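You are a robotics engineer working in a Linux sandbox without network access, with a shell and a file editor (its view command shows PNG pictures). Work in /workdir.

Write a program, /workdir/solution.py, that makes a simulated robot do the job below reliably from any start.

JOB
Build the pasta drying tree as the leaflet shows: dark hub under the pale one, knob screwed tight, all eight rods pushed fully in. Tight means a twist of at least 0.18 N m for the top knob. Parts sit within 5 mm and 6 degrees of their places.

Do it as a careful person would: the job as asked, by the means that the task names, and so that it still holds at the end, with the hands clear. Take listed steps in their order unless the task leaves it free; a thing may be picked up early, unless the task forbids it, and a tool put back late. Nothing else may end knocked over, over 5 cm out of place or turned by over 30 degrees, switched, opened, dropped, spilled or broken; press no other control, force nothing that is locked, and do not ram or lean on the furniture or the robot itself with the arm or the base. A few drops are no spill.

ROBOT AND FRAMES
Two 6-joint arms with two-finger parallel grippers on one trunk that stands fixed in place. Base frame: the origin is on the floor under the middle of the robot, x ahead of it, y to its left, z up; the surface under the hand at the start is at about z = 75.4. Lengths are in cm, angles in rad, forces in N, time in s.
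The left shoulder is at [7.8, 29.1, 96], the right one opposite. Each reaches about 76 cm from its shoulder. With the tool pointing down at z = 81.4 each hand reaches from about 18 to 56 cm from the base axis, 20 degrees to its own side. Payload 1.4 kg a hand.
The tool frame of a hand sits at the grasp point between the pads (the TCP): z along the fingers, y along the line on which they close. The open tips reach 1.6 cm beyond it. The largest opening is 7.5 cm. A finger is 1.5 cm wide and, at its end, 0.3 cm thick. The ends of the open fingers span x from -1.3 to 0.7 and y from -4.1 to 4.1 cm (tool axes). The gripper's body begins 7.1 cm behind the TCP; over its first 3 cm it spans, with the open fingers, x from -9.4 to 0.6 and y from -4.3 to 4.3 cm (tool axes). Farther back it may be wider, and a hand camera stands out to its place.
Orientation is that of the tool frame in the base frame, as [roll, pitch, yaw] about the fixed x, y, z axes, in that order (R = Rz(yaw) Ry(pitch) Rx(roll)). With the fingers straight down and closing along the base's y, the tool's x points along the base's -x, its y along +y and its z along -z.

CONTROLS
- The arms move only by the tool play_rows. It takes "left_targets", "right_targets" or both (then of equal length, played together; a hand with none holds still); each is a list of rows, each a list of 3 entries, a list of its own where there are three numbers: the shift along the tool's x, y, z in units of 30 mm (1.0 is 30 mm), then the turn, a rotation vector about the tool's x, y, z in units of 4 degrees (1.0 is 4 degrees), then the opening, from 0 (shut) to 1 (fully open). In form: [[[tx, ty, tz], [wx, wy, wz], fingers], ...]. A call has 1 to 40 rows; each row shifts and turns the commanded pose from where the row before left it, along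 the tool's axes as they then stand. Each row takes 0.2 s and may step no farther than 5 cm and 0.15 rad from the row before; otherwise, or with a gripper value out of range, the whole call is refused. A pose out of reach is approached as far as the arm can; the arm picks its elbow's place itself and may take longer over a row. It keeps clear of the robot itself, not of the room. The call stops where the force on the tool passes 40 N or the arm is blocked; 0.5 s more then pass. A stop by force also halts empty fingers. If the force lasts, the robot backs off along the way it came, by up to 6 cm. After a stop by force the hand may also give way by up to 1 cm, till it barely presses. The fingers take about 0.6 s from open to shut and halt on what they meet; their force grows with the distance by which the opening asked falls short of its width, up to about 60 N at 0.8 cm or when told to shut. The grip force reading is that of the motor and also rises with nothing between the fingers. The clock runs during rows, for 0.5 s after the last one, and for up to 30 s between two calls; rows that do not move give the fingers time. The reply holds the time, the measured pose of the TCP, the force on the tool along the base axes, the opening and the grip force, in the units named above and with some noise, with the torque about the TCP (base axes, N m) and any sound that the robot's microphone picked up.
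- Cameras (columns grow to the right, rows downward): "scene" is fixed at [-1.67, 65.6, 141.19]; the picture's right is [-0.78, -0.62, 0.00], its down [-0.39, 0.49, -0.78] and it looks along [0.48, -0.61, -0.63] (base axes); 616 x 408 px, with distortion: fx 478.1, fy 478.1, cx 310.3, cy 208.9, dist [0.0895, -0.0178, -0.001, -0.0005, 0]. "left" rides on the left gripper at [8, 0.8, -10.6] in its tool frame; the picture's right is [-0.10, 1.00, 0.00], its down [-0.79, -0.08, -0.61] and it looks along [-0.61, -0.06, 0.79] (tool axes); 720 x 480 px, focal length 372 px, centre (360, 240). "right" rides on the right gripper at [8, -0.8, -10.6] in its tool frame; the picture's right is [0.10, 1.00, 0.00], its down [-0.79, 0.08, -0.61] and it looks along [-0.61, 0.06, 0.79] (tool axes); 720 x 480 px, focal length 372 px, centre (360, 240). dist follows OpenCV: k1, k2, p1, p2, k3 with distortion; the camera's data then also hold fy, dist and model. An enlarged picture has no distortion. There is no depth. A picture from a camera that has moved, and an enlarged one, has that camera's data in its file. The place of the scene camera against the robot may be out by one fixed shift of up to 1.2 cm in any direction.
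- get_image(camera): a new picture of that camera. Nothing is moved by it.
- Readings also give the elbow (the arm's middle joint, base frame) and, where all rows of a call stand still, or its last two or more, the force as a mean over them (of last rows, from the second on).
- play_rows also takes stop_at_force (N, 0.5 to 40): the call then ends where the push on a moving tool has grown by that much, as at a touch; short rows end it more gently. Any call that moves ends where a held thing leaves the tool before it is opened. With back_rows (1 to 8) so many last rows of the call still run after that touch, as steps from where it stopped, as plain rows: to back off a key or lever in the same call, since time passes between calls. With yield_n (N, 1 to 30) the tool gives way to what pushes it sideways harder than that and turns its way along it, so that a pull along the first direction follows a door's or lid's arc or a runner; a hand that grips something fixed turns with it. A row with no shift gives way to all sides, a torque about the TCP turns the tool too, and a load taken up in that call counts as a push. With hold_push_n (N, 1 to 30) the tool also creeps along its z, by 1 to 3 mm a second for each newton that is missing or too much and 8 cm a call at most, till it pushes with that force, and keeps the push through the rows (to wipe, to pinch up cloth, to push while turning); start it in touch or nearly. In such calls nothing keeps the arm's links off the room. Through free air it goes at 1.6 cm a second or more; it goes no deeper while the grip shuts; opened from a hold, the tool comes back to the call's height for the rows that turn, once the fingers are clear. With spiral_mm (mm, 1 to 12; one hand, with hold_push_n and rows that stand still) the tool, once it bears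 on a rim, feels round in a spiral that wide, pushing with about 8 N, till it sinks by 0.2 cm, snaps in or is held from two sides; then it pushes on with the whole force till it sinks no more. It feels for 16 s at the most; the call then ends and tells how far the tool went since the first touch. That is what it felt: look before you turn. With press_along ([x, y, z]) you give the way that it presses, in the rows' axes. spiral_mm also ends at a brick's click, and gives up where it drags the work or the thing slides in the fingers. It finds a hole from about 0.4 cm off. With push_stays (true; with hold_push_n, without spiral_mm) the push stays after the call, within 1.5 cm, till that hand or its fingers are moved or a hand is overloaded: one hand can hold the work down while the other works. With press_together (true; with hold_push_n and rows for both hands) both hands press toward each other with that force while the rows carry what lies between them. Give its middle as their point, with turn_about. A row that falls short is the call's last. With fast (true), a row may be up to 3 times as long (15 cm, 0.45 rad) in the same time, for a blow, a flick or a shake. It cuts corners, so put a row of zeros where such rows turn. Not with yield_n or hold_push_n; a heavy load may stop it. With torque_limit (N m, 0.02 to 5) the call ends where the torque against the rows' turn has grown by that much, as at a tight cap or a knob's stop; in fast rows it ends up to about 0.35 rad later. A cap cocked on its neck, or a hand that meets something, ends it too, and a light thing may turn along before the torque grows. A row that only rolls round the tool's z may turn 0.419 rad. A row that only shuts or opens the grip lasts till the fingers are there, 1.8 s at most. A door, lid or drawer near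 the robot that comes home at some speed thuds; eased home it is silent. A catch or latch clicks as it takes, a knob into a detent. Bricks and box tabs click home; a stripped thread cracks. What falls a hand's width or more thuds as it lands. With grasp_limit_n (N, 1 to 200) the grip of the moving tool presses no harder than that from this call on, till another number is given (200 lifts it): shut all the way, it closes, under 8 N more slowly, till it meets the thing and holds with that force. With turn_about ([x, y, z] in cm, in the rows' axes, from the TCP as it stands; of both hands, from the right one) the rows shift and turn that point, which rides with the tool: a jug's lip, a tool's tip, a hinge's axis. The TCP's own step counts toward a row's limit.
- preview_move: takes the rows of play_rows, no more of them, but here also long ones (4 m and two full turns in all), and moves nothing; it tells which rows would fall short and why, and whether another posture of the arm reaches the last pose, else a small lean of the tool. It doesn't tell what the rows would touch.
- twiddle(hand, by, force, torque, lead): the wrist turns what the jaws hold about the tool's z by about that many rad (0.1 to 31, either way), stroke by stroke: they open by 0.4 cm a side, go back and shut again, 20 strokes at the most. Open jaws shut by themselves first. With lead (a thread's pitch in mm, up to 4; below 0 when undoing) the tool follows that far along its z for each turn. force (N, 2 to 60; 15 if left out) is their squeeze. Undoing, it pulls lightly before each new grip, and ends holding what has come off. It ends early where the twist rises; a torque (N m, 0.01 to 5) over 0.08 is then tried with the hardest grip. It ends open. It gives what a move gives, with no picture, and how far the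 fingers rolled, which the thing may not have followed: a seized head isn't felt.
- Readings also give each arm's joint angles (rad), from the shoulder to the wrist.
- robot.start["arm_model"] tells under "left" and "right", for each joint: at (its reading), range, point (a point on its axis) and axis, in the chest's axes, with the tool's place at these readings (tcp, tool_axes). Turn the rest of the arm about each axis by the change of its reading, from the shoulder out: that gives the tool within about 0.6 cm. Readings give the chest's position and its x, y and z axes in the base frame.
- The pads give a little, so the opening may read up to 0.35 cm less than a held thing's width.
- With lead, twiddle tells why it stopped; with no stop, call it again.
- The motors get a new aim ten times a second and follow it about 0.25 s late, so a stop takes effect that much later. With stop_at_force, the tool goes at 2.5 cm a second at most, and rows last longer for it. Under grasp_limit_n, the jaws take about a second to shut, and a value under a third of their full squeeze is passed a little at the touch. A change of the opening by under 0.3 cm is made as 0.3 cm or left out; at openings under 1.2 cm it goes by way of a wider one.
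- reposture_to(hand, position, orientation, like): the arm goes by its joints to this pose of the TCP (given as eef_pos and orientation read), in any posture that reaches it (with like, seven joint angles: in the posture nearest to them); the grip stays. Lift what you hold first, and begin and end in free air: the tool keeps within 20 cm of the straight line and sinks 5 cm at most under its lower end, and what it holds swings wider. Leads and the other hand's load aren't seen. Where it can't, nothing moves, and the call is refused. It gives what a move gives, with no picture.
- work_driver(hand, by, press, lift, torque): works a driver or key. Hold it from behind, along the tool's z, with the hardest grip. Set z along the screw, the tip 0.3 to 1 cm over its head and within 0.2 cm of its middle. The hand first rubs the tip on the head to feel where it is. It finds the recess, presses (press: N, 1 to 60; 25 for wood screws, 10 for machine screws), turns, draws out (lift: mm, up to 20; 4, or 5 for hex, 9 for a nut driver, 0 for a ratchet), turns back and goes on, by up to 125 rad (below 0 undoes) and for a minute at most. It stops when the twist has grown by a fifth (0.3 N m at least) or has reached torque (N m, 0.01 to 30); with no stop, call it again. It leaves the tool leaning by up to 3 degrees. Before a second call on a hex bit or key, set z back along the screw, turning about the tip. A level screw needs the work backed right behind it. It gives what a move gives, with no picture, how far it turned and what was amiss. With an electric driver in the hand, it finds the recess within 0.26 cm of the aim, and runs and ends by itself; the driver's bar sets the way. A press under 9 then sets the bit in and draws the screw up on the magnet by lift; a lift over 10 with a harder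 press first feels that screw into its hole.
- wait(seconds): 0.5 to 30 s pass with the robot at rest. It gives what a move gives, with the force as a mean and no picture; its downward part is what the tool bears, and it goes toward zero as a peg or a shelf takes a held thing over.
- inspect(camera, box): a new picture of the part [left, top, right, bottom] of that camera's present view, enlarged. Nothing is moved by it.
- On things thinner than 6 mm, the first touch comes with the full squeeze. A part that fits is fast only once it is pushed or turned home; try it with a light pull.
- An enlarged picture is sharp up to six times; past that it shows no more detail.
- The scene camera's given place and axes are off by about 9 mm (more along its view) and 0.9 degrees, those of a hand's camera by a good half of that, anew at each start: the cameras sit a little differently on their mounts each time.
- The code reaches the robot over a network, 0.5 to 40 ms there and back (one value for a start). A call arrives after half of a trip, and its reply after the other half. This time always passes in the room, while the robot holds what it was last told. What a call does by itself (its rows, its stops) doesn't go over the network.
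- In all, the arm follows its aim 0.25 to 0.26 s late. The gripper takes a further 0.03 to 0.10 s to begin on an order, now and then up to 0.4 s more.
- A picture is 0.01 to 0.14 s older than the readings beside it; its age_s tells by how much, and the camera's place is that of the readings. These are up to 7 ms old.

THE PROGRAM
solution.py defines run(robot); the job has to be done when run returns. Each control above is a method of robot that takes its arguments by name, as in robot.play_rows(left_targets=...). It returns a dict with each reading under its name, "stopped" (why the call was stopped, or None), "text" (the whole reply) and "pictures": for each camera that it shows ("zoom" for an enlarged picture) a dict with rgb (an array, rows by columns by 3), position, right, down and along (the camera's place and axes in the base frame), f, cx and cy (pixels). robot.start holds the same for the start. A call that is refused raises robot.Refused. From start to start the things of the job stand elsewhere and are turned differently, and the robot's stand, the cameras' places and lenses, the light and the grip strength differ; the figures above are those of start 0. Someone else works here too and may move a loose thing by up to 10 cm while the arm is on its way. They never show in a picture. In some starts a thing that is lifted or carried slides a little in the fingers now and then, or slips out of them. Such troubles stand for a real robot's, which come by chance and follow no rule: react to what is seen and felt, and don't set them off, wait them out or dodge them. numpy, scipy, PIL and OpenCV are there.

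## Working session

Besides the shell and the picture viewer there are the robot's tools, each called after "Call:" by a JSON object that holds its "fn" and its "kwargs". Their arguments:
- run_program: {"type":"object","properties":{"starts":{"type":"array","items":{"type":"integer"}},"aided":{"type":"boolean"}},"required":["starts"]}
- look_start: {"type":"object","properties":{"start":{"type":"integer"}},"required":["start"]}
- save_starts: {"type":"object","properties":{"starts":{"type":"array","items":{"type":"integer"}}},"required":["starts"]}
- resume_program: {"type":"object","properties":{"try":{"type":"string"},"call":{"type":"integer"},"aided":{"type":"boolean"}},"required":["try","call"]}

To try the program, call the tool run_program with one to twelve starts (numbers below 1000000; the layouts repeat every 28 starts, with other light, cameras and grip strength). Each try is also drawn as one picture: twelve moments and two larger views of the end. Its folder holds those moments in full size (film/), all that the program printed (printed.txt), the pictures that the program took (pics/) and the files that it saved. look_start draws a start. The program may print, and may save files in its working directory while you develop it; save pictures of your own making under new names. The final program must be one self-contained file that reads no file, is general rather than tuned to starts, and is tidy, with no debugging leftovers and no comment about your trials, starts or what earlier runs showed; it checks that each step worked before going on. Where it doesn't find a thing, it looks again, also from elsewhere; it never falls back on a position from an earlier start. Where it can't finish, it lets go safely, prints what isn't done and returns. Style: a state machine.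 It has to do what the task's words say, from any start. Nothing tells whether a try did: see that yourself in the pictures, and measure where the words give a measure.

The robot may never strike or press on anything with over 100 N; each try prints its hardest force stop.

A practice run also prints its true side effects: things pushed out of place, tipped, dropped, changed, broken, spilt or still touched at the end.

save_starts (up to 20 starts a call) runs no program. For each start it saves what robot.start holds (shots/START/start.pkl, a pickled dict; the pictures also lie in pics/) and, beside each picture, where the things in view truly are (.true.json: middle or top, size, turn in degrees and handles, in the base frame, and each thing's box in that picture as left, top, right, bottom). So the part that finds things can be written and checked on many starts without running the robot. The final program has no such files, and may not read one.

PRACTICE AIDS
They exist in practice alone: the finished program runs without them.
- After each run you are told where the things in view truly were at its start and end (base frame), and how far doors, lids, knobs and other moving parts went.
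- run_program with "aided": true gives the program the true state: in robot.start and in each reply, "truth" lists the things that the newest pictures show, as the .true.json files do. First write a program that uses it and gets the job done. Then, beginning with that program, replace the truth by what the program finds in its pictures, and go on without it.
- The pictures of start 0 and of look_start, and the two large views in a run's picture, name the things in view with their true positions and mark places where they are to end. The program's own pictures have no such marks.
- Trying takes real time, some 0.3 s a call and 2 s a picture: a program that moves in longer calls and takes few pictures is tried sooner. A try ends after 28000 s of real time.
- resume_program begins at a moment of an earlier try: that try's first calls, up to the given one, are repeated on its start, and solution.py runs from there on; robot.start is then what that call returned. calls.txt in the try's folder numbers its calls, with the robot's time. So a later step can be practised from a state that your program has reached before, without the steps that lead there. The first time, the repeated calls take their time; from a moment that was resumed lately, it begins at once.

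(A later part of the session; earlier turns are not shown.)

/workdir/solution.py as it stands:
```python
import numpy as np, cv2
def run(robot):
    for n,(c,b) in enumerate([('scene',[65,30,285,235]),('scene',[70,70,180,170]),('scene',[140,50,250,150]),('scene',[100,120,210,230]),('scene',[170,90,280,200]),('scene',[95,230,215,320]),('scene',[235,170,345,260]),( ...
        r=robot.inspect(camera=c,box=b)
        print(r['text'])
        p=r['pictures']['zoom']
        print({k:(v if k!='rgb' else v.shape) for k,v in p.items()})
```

```bash
cd /workdir; ls runs/004_start0 runs/004_start0/pics; python3 - <<'E'
import cv2,numpy as np,glob
f=sorted(glob.glob('/workdir/runs/004_start0/pics/*zoom*.png'))
print(f)
ims=[cv2.resize(cv2.imread(x),(720,480)) for x in f]
cv2.imwrite('/tmp/a.png',np.vstack([np.hstack(ims[1:3]),np.hstack(ims[3:5])]))
cv2.imwrite('/tmp/b.png',np.vstack([np.hstack(ims[5:7]),np.hstack(ims[7:9]),np.hstack(ims[9:11])]))
E
```

```text
runs/004_start0:
calls.txt
film
film.png
pics
printed.txt
solution.py

runs/004_start0/pics:
000_left.json
000_left.png
000_right.json
000_right.png
000_scene.json
000_scene.png
001_zoom.json
001_zoom.png
002_zoom.json
002_zoom.png
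003_zoom.json
003_zoom.png
004_zoom.json
004_zoom.png
005_zoom.json
005_zoom.png
006_zoom.json
006_zoom.png
007_zoom.json
007_zoom.png
008_zoom.json
008_zoom.png
009_zoom.json
009_zoom.png
010_zoom.json
010_zoom.png
011_zoom.json
011_zoom.png
['/workdir/runs/004_start0/pics/001_zoom.png', '/workdir/runs/004_start0/pics/002_zoom.png', '/workdir/runs/004_start0/pics/003_zoom.png', '/workdir/runs/004_start0/pics/004_zoom.png', '/workdir/runs/004_start0/pics/005_zoom.png', '/workdir/runs/004_start0/pics/006_zoom.png', '/workdir/runs/004_start0/pics/007_zoom.png', '/workdir/runs/004_start0/pics/008_zoom.png', '/workdir/runs/004_start0/pics/009_zoom.png', '/workdir/runs/004_start0/pics/010_zoom.png', '/workdir/runs/004_start0/pics/011_zoom.png']
```

View /tmp/a.png

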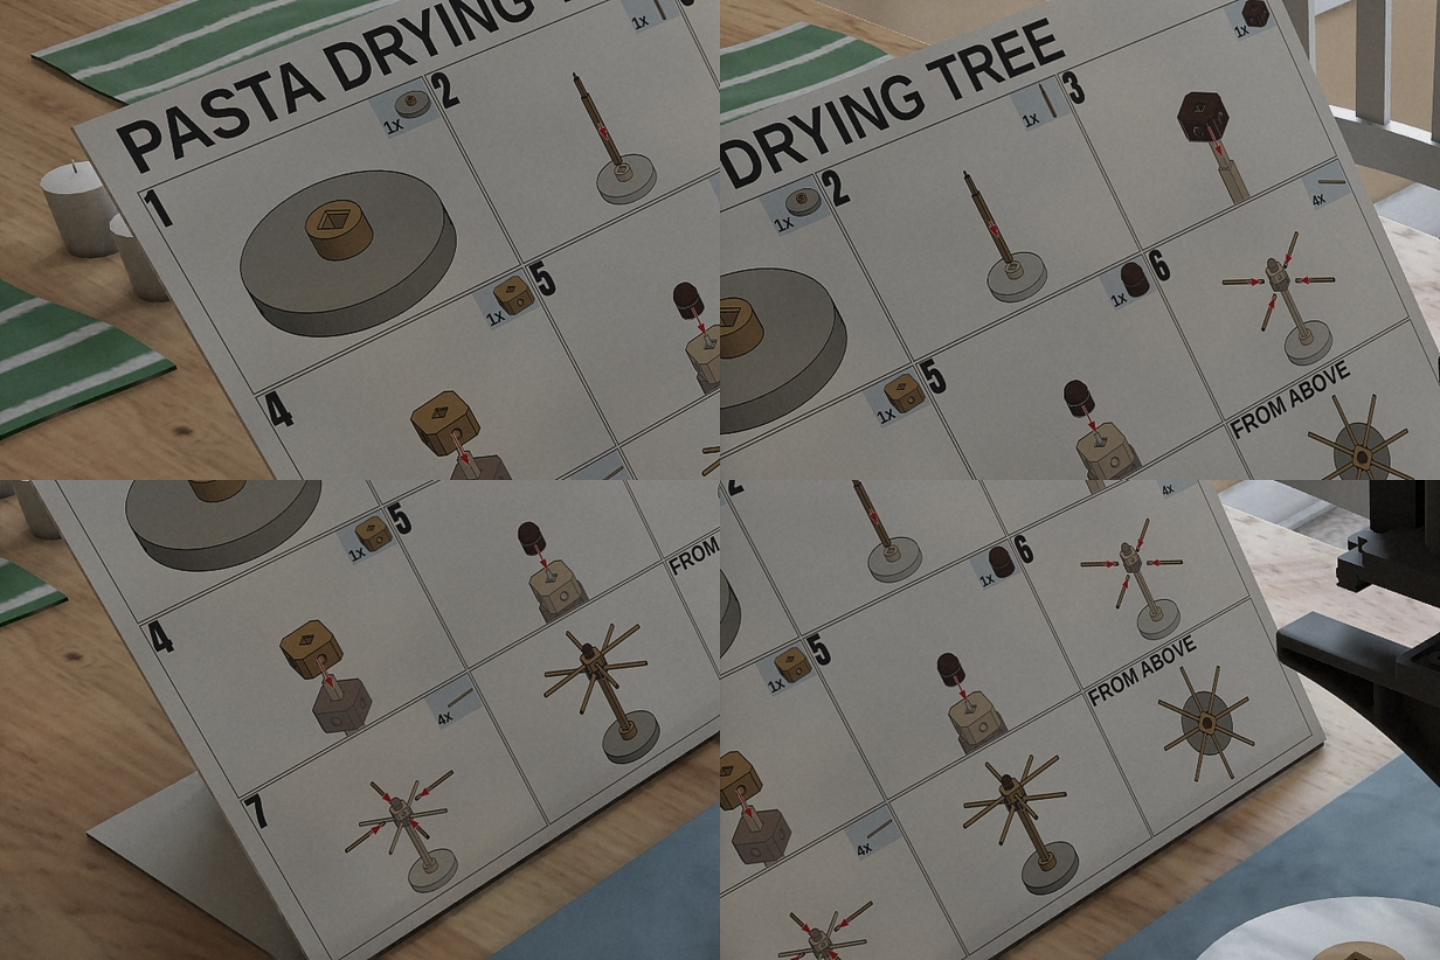

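View /tmp/b.png

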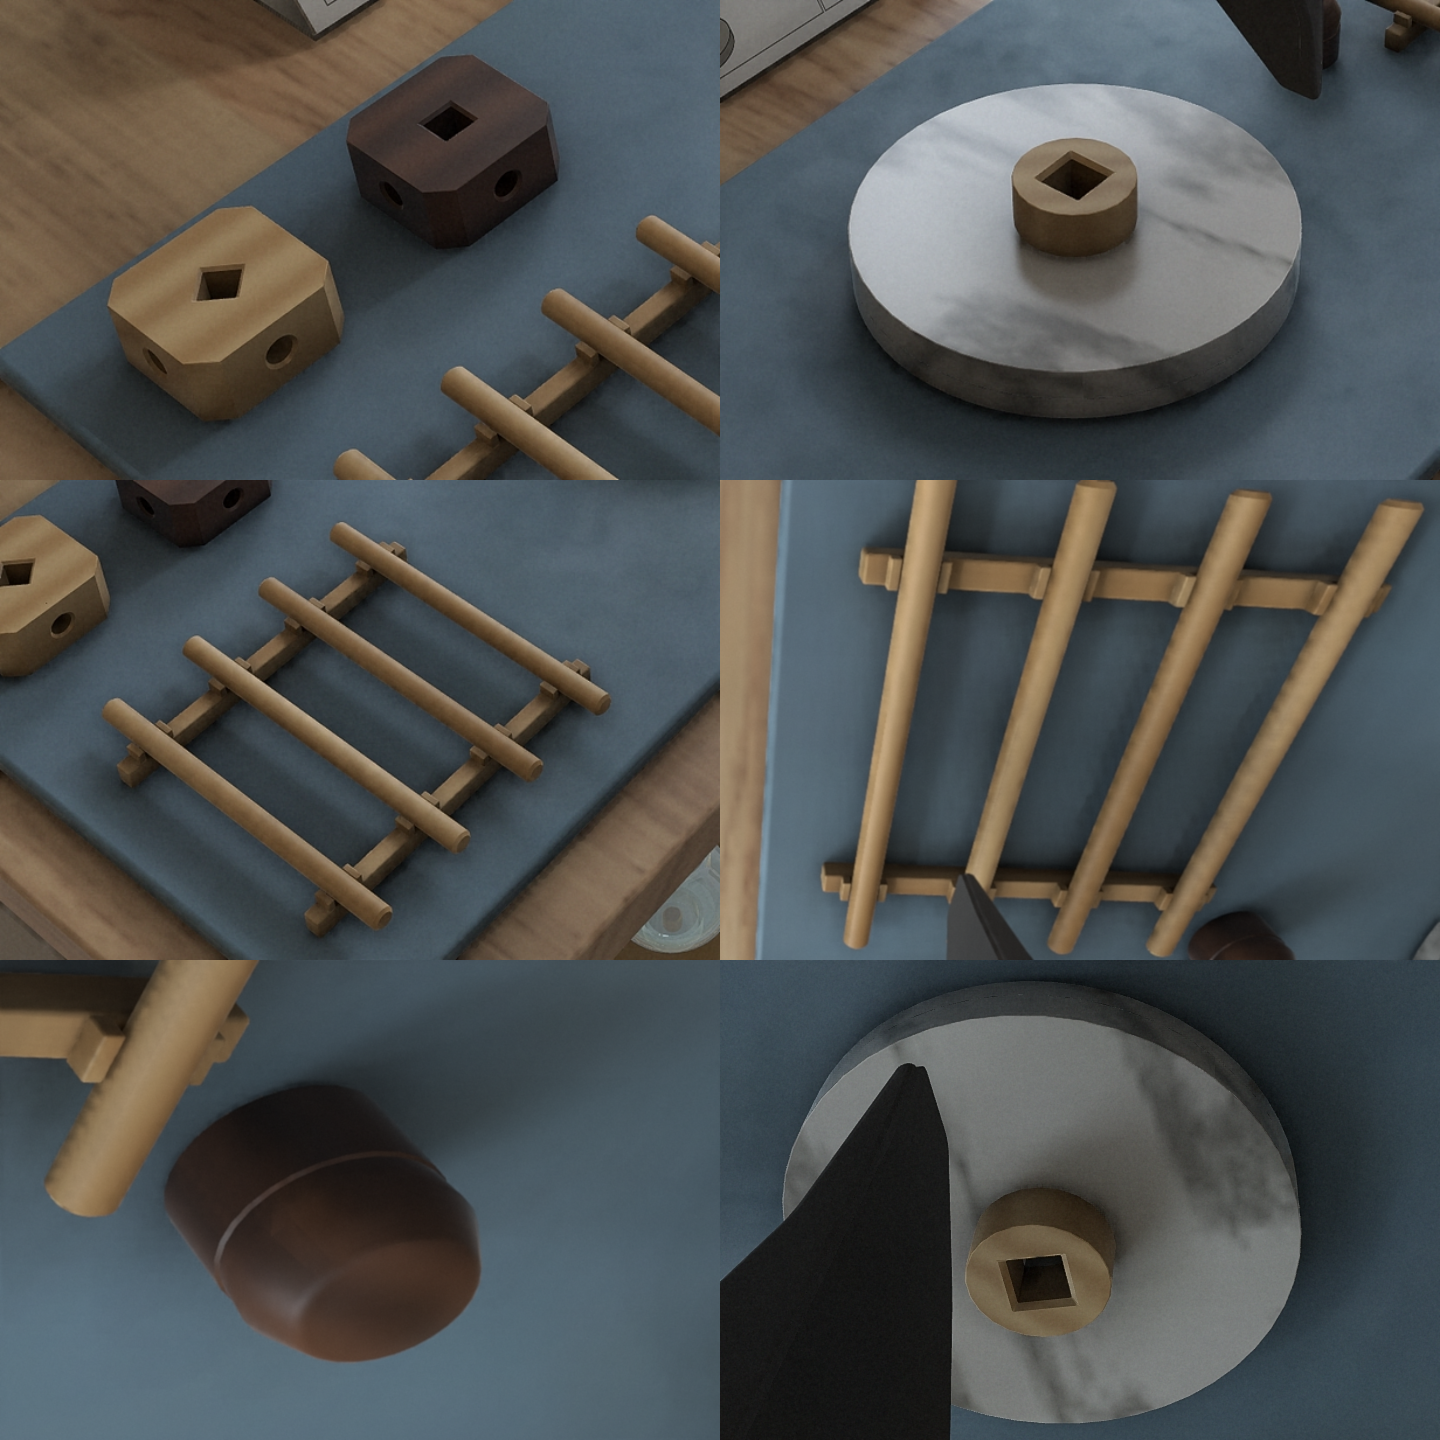

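View /workdir/runs/004_start0/film.png

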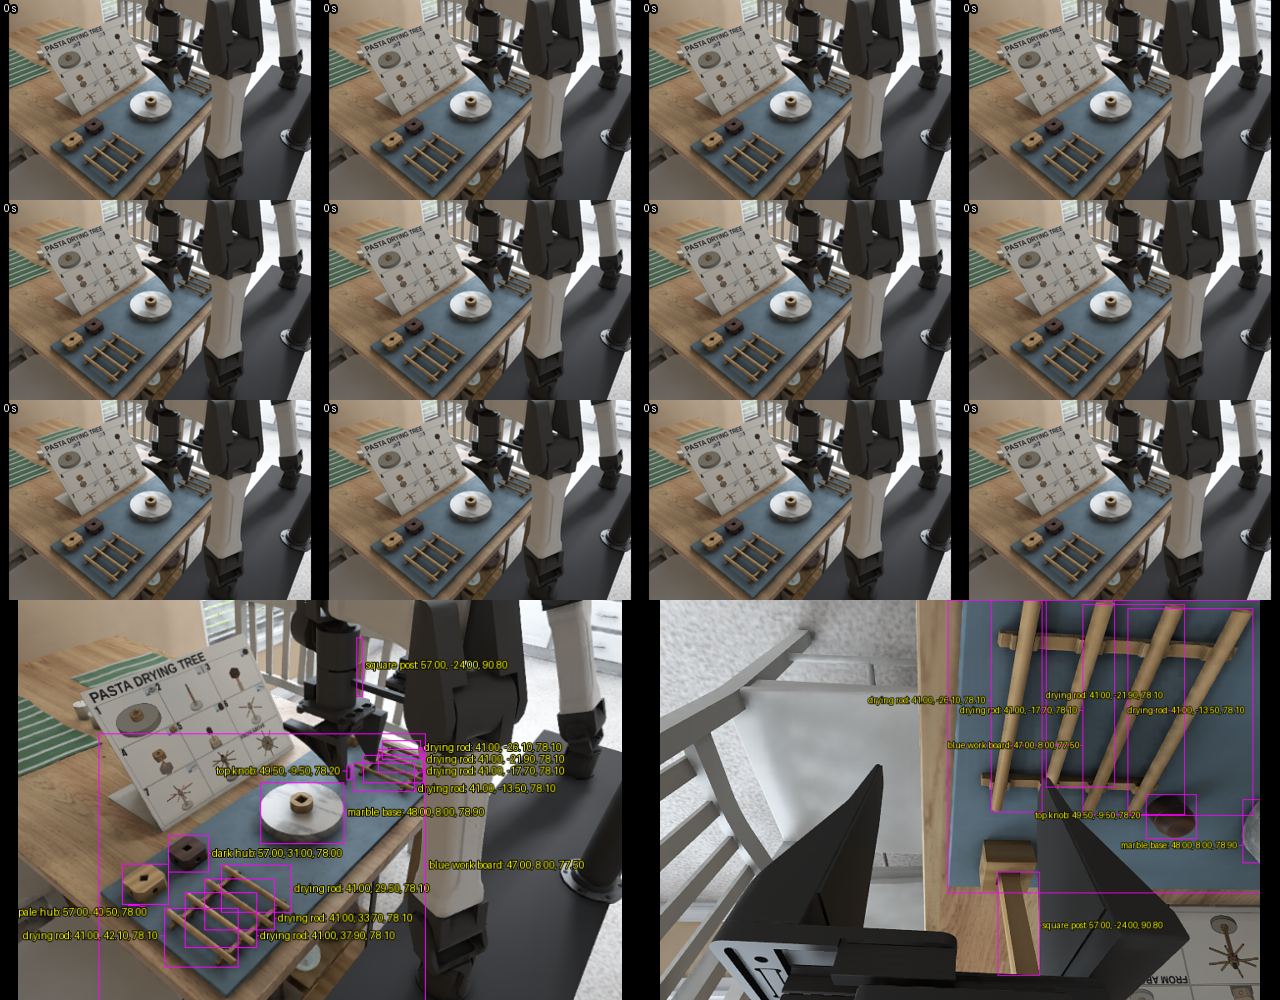

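View /tmp/m_scene0.jpg

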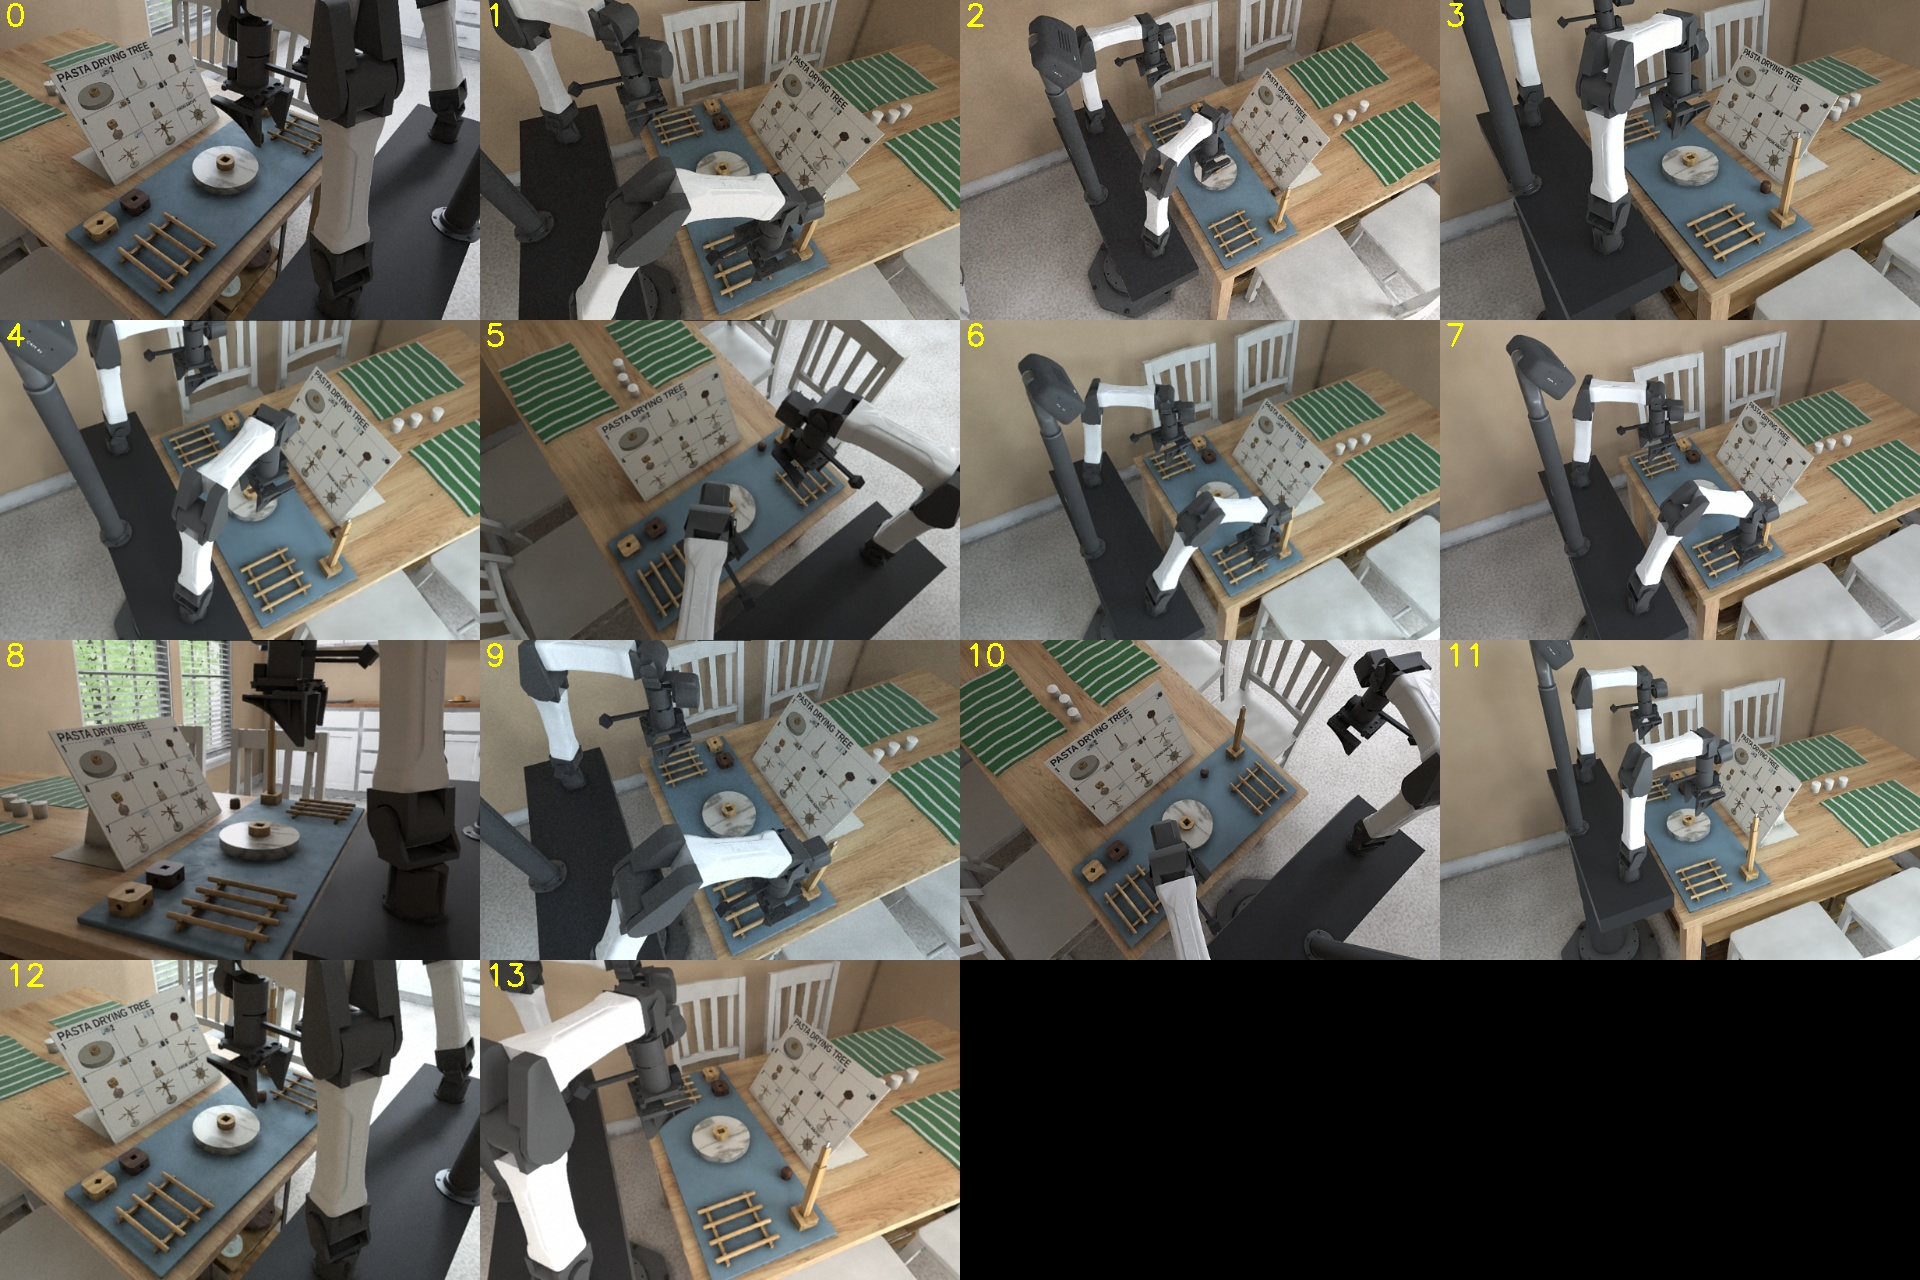

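View /tmp/m_scene1.jpg

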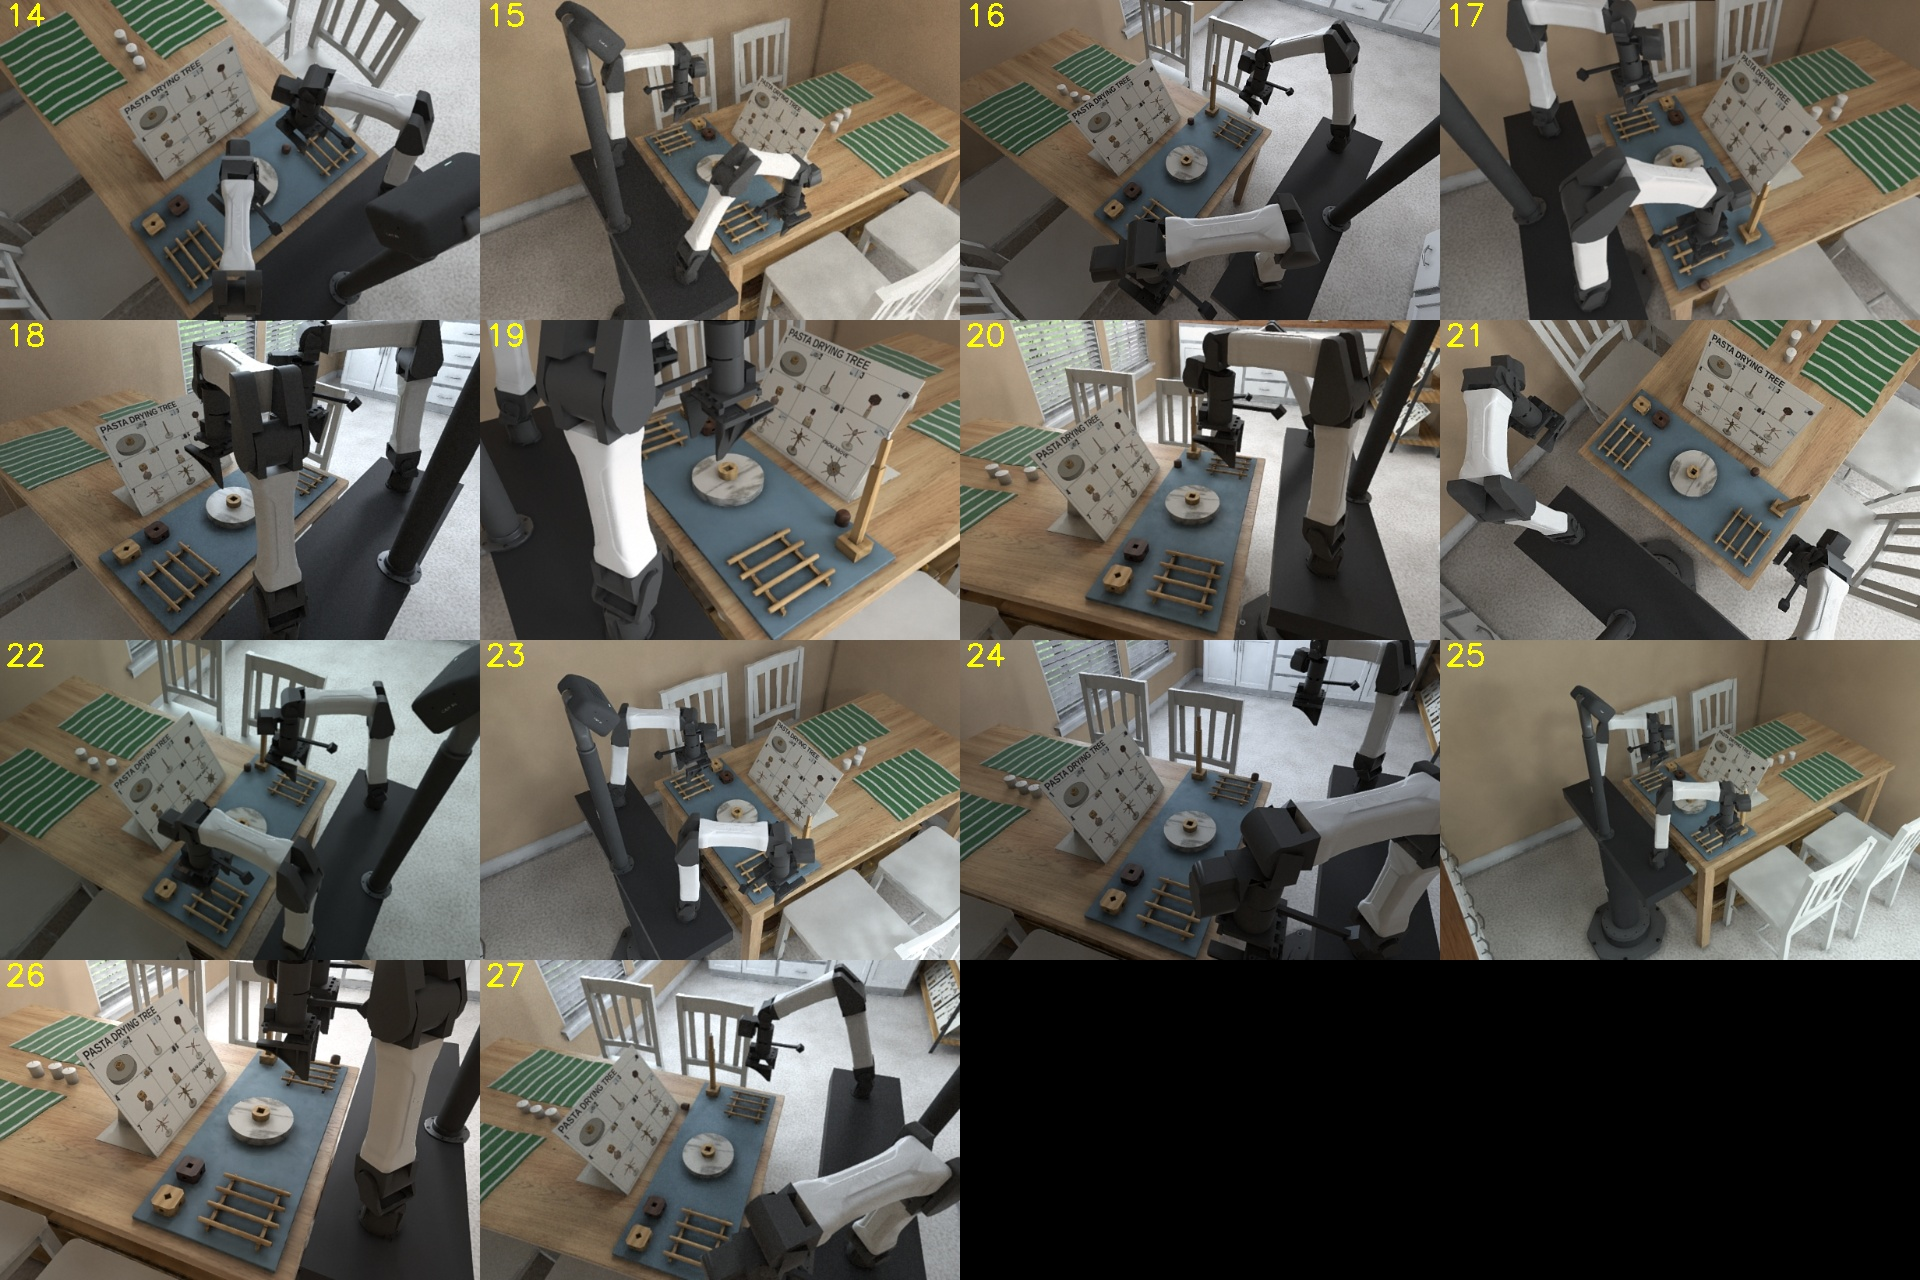

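View /tmp/m_right1.jpg

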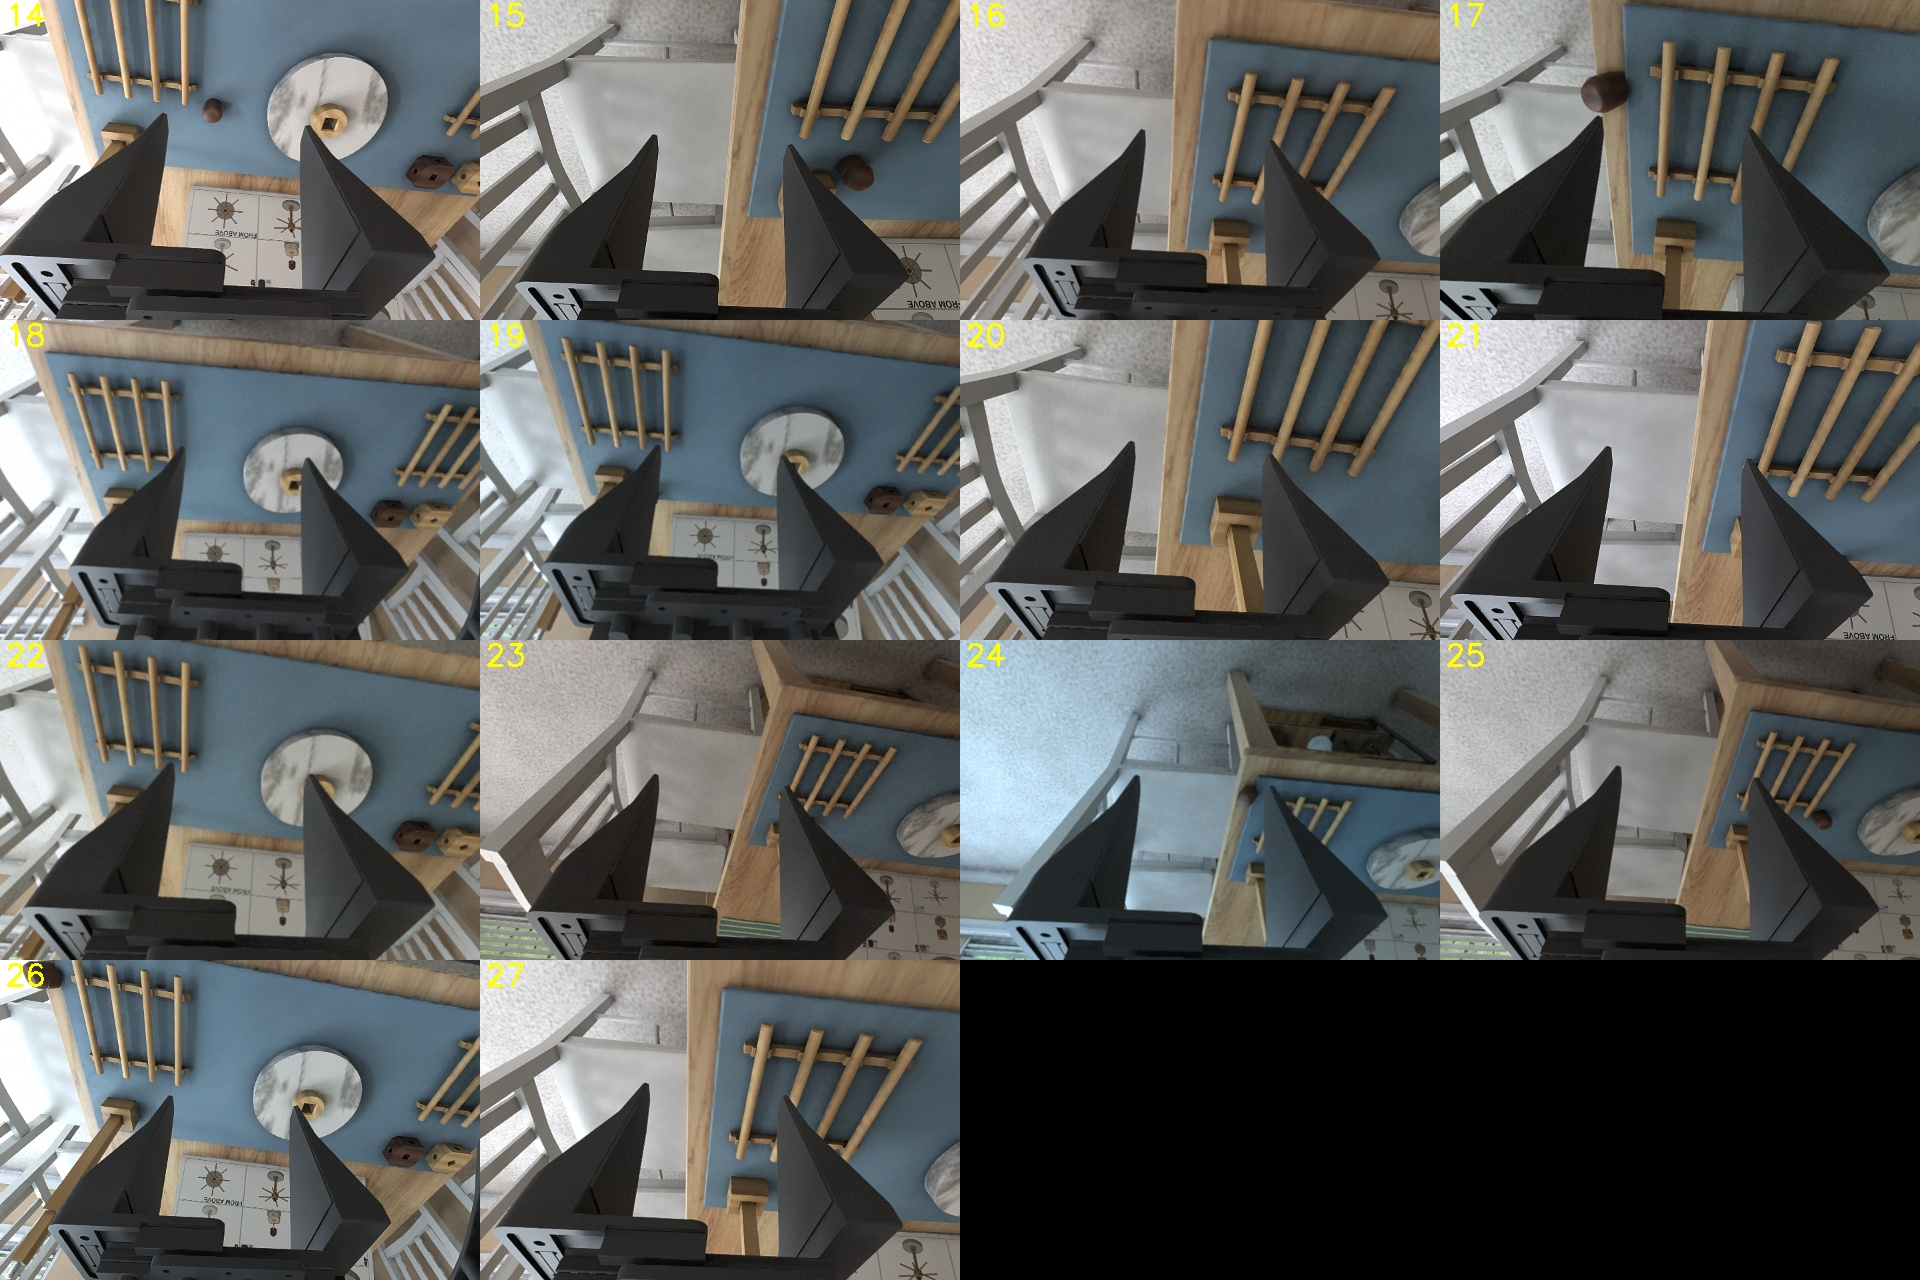

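```bash
mkdir -p /workdir/dev && cd /workdir
cat > /tmp/k.py <<'E'
import pickle,numpy as np
from scipy.spatial.transform import Rotation as Ro
np.set_printoptions(precision=3,suppress=True,linewidth=200)
for side in ['left','right']:
  out=[]
  for i in range(28):
    s=pickle.load(open(f'/workdir/shots/{i}/start.pkl','rb'))
    m=s['arm_model'][side]
    q0=np.array([0,0,0,np.pi/2,np.pi/2,np.pi/2,0])
    P=np.array(m['point']);A=np.array(m['axis']);t=np.array(m['tcp']);T=np.array(m['tool_axes'])
    for j in range(7):
        if j==2: continue
        R=Ro.from_rotvec(A[j]/np.linalg.norm(A[j])*(q0[j]-m['at'][j])).as_matrix()
        P[j+1:]=(P[j+1:]-P[j])@R.T+P[j];A[j+1:]=A[j+1:]@R.T;t=R@(t-P[j])+P[j];T=T@R.T
    p=s['pictures'][side]
    Rt=Ro.from_euler('xyz',s[side+'_orientation']).as_matrix()
    c=Rt.T@(p['position']-s[side+'_eef_pos'])
    out.append(np.r_[P[[1,3,4,5,6]].ravel(),t,T.ravel(),c,Rt.T@p['along'],Rt.T@p['right'],p['f']])
  out=np.array(out);print(side);print(out.mean(0));print(out.std(0));print(out[:,-1]);print(out[:6,-10:])
E
python3 /tmp/k.py
```

```text
left
[  7.999  29.999  -0.      7.999  29.998  26.401  32.499  29.997  32.4    36.449  30.     24.999  32.5    30.001  21.471  28.101  30.      8.37   -1.     -0.     -0.     -0.      1.     -0.
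   0.     -0.     -1.      7.928   0.784 -10.691  -0.609  -0.06    0.791  -0.098   0.995   0.    372.2  ]
[0.003 0.002 0.    0.003 0.003 0.003 0.004 0.003 0.003 0.003 0.003 0.002 0.004 0.003 0.003 0.004 0.004 0.003 0.    0.    0.    0.    0.    0.    0.    0.    0.    0.1   0.065 0.044 0.001 0.001 0.001
 0.001 0.    0.001 0.   ]
[372.2 372.2 372.2 372.2 372.2 372.2 372.2 372.2 372.2 372.2 372.2 372.2 372.2 372.2 372.2 372.2 372.2 372.2 372.2 372.2 372.2 372.2 372.2 372.2 372.2 372.2 372.2 372.2]
[[  7.921   0.833 -10.689  -0.61   -0.06    0.79   -0.098   0.995  -0.    372.2  ]
 [  7.864   0.672 -10.698  -0.609  -0.059   0.791  -0.098   0.995  -0.    372.2  ]
 [  8.026   0.856 -10.697  -0.609  -0.061   0.791  -0.098   0.995   0.001 372.2  ]
 [  8.058   0.744 -10.713  -0.609  -0.059   0.791  -0.096   0.995   0.001 372.2  ]
 [  7.854   0.852 -10.747  -0.607  -0.06    0.792  -0.097   0.995   0.001 372.2  ]
 [  8.038   0.784 -10.678  -0.61   -0.061   0.79   -0.097   0.995   0.002 372.2  ]]
right
[  8.    -29.997  -0.      8.    -29.998  26.401  32.501 -29.997  32.4    36.449 -30.001  25.     32.5   -30.001  21.47   28.101 -30.      8.37   -1.     -0.     -0.     -0.      1.      0.
   0.      0.     -1.      7.963  -0.754 -10.575  -0.609   0.059   0.791   0.097   0.995   0.    372.2  ]
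[0.002 0.002 0.    0.003 0.003 0.003 0.003 0.003 0.004 0.003 0.004 0.004 0.004 0.003 0.003 0.003 0.004 0.003 0.    0.    0.    0.    0.    0.    0.    0.    0.    0.074 0.099 0.038 0.001 0.001 0.001
 0.001 0.    0.001 0.   ]
[372.2 372.2 372.2 372.2 372.2 372.2 372.2 372.2 372.2 372.2 372.2 372.2 372.2 372.2 372.2 372.2 372.2 372.2 372.2 372.2 372.2 372.2 372.2 372.2 372.2 372.2 372.2 372.2]
[[  8.012  -0.72  -10.604  -0.609   0.059   0.791   0.096   0.995  -0.001 372.2  ]
 [  7.887  -0.666 -10.596  -0.609   0.059   0.791   0.097   0.995   0.    372.2  ]
 [  7.988  -0.893 -10.592  -0.609   0.06    0.791   0.098   0.995   0.    372.2  ]
 [  7.902  -0.908 -10.615  -0.609   0.059   0.791   0.098   0.995   0.001 372.2  ]
 [  8.081  -0.668 -10.564  -0.608   0.059   0.792   0.097   0.995   0.    372.2  ]
 [  7.93   -0.88  -10.574  -0.609   0.058   0.791   0.098   0.995   0.002 372.2  ]]
```

```bash
cd /workdir && cat > dev/kin.py <<'E'
import math
import numpy as np
from scipy.spatial.transform import Rotation

SIDE = {"left": -1.0, "right": 1.0}
LOW = np.array([-2.58, -1.535, 0.035, -1.535, 0.035, -2.059])
HIGH = np.array([3.01, 2.059, 3.054, 1.535, 3.106, 2.059])
DOWN = np.diag([-1.0, 1.0, -1.0])
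WRIST_TO_TCP = np.array([4.4, 0.0, 16.63])
UPPER, FORE, FORE_BEND = 26.4, math.hypot(24.5, 6.0), math.atan2(6.0, 24.5)


def rx(a):
    c, s = math.cos(a), math.sin(a)
    return np.array([[1, 0, 0], [0, c, -s], [0, s, c]])


def ry(a):
    c, s = math.cos(a), math.sin(a)
    return np.array([[c, 0, s], [0, 1, 0], [-s, 0, c]])


def rz(a):
    c, s = math.cos(a), math.sin(a)
    return np.array([[c, -s, 0], [s, c, 0], [0, 0, 1]])


def rot(v):
    return Rotation.from_rotvec(v).as_matrix()


def rotvec(R):
    return Rotation.from_matrix(R).as_rotvec()


def pose(R=None, p=(0, 0, 0)):
    T = np.eye(4)
    if R is not None:
        T[:3, :3] = R
    T[:3, 3] = p
    return T


def inv(T):
    return pose(T[:3, :3].T, -T[:3, :3].T @ T[:3, 3])


def aim(azimuth, tilt, roll=0.0):
    """Tool axes (degrees): pointing down at tilt 0, level along the azimuth at tilt 90."""
    return rz(math.radians(azimuth)) @ ry(-math.radians(tilt)) @ DOWN @ rz(math.radians(roll))


def chain(side, q):
    s = SIDE[side]
    Z = rz(s * q[0])
    foot = np.array([6.0, -30.0 * s, 96.0])
    shoulder = foot + 2.0 * Z[:, 0]
    elbow = shoulder + Z @ ry(q[1]) @ (0, 0, UPPER)
    fore = elbow + Z @ ry(q[1] + q[2] - math.pi / 2) @ (24.5, 0, 6.0)
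    P = Z @ ry(q[1] + q[2] + q[3] - math.pi)
    wrist = fore - 7.4 * P[:, 2]
    R = P @ rx(-s * (q[4] - math.pi / 2)) @ DOWN @ rz(s * q[5])
    points = np.array([foot, shoulder, elbow, fore, wrist, wrist])
    axes = np.array([[0, 0, s], Z[:, 1], Z[:, 1], Z[:, 1], -s * P[:, 0], s * R[:, 2]])
    return pose(R, wrist + R @ WRIST_TO_TCP), points, axes


def fk(side, q):
    return chain(side, q)[0]


def jacobian(side, q):
    T, points, axes = chain(side, q)
    return np.vstack([np.cross(axes, T[:3, 3] - points).T, axes.T])


def ik(side, T):
    s = SIDE[side]
    wrist = T[:3, 3] - T[:3, :3] @ WRIST_TO_TCP - (6.0, -30.0 * s, 96.0)
    az = math.atan2(wrist[1], wrist[0])
    M = rz(-az) @ T[:3, :3] @ DOWN
    bend = math.asin(max(-1.0, min(1.0, -M[1, 2])))
    pitch = math.atan2(M[0, 2], M[2, 2])
    roll = -math.atan2(M[1, 0], M[1, 1])
    u = math.hypot(wrist[0], wrist[1]) - 2.0 + 7.4 * math.sin(pitch)
    v = wrist[2] + 7.4 * math.cos(pitch)
    c = (u * u + v * v - UPPER ** 2 - FORE ** 2) / (2 * UPPER * FORE)
    if abs(c) > 1:
        return None
    e = math.acos(c)
    q2 = math.atan2(u, v) - math.atan2(FORE * math.sin(e), UPPER + FORE * c)
    q3 = e + FORE_BEND
    q4 = (pitch + math.pi - q2 - q3 + math.pi) % (2 * math.pi) - math.pi
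    q = np.array([s * az, q2, q3, q4, math.pi / 2 - s * bend, s * roll])
    return q if (q >= LOW).all() and (q <= HIGH).all() else None
E
cat > /tmp/t.py <<'E'
import sys;sys.path.insert(0,'/workdir/dev')
from kin import *
import pickle
np.set_printoptions(precision=3,suppress=True,linewidth=200)
for i in [0,1,16]:
  s=pickle.load(open(f'/workdir/shots/{i}/start.pkl','rb'))
  for side in SIDE:
    q=np.delete(s['arm_model'][side]['at'],2)
    T=fk(side,q);print(T[:3,3],s[side+'_eef_pos'],Rotation.from_matrix(T[:3,:3]).as_euler('xyz'),s[side+'_orientation'],ik(side,T)-q)
rng=np.random.default_rng(0)
bad=0
for k in range(1000):
    q=rng.uniform([-1,-.3,.4,-1.5,.2,-2],[1,1.4,2.5,1.5,2.9,2])
    for side in SIDE:
        r=ik(side,fk(side,q))
        if r is None or abs(r-q).max()>1e-6: bad+=1
print(bad)
E
python3 /tmp/t.py
cat > dev/e1.py <<'E'
import time, pickle
np.set_printoptions(precision=2,suppress=True,linewidth=200)
def rd(r,side):
    return pose(Rotation.from_euler('xyz',r[side+'_orientation']).as_matrix(),r[side+'_eef_pos'])
def rows_between(A,B,grip,n=None,step=2.0,turn=0.08):
    D=inv(A)@B; w=rotvec(D[:3,:3])
    n=n or max(1,int(math.ceil(max(np.linalg.norm(D[:3,3])/step,np.linalg.norm(w)/turn))))
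    rows=[];P=A
    for k in range(1,n+1):
        Q=pose(A[:3,:3]@rot(w*k/n),A[:3,3]+(B[:3,3]-A[:3,3])*k/n)
        d=inv(P)@Q
        rows.append([(d[:3,3]/3).tolist(),(np.degrees(rotvec(d[:3,:3]))/4).tolist(),grip]);P=Q
    return rows
def run(robot):
    side='left'
    r=robot.start
    C=rd(r,side)
    def show(tag,r,t0):
        M=rd(r,side)
        q=np.delete(r[side+'_joint angles'],2); qc=ik(side,C)
        print(tag,'t',r['clock'],'wall %.1f'%(time.time()-t0),'meas-cmd',M[:3,3]-C[:3,3],np.degrees(rotvec(M[:3,:3]@C[:3,:3].T)),'dq',np.degrees(q-qc) if qc is not None else None,'F',r[side+'_ft_force'],r[side+'_torque'],r['stopped'])
    def go(B,tag,**k):
        nonlocal C
        t0=time.time()
        r=robot.play_rows(**{side+'_targets':rows_between(C,B,1.0,**k)})
        C=B;show(tag,r,t0);return r
    r=go(C,'zero');print(r['text']);print(r.keys(), r['pictures'].keys())
    for i in range(2): go(C,'zero')
    B=pose(aim(-25,60),[38,16,95])
    r=go(B,'move');print(r['text'])
    for i in range(3): go(C,'zero',n=3)
    t0=time.time();r=robot.wait(seconds=3);show('wait',r,t0)
    for ax in range(3):
        for sg in [1]*8+[-1]*8:
            d=np.zeros(3);d[ax]=0.2*sg
            go(pose(C[:3,:3],C[:3,3]+d),'step %d %+d'%(ax,sg))
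    t0=time.time();r=robot.get_image(camera='left');print(time.time()-t0,r['text'],r.keys())
    print(robot.preview_move(left_targets=[[[0,0,20],[0,0,0],1]])['text'])
    t0=time.time()
    C=pose(aim(-25,80),[40,16,100])
    r=robot.reposture_to(hand=side,position=C[:3,3].tolist(),orientation=Rotation.from_matrix(C[:3,:3]).as_euler('xyz').tolist());show('rep',r,t0);print(r['text'])
    for i in range(2): go(C,'zero',n=3)
E
cat dev/kin.py dev/e1.py > solution.py
```

```text
[ 29.185  16.235 102.879] [29.19, 16.23, 102.86] [-3.136 -0.001 -3.141] [-3.136, -0.002, 3.142] [0. 0. 0. 0. 0. 0.]
[ 39.707 -30.04   88.395] [39.7, -30.06, 88.4] [ 3.136 -0.001 -3.14 ] [3.136, 0.0, -3.139] [ 0. -0.  0.  0.  0.  0.]
[ 25.302  10.171 102.865] [25.3, 10.18, 102.87] [-3.137 -0.002  3.138] [-3.136, -0.002, 3.138] [ 0. -0.  0. -0.  0.  0.]
[ 39.846 -30.23   88.376] [39.86, -30.23, 88.36] [-3.136  0.005 -3.141] [-3.136, 0.005, 3.142] [ 0.  0.  0. -0.  0.  0.]
[ 23.713  48.803 102.768] [23.72, 48.79, 102.77] [ 3.125 -0.002 -3.137] [3.126, -0.002, -3.138] [ 0. -0. -0.  0.  0.  0.]
[ 39.721 -29.982  88.382] [39.72, -29.99, 88.36] [-3.138 -0.    -3.135] [-3.138, 0.0, -3.134] [-0. -0.  0.  0.  0. -0.]
10
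```

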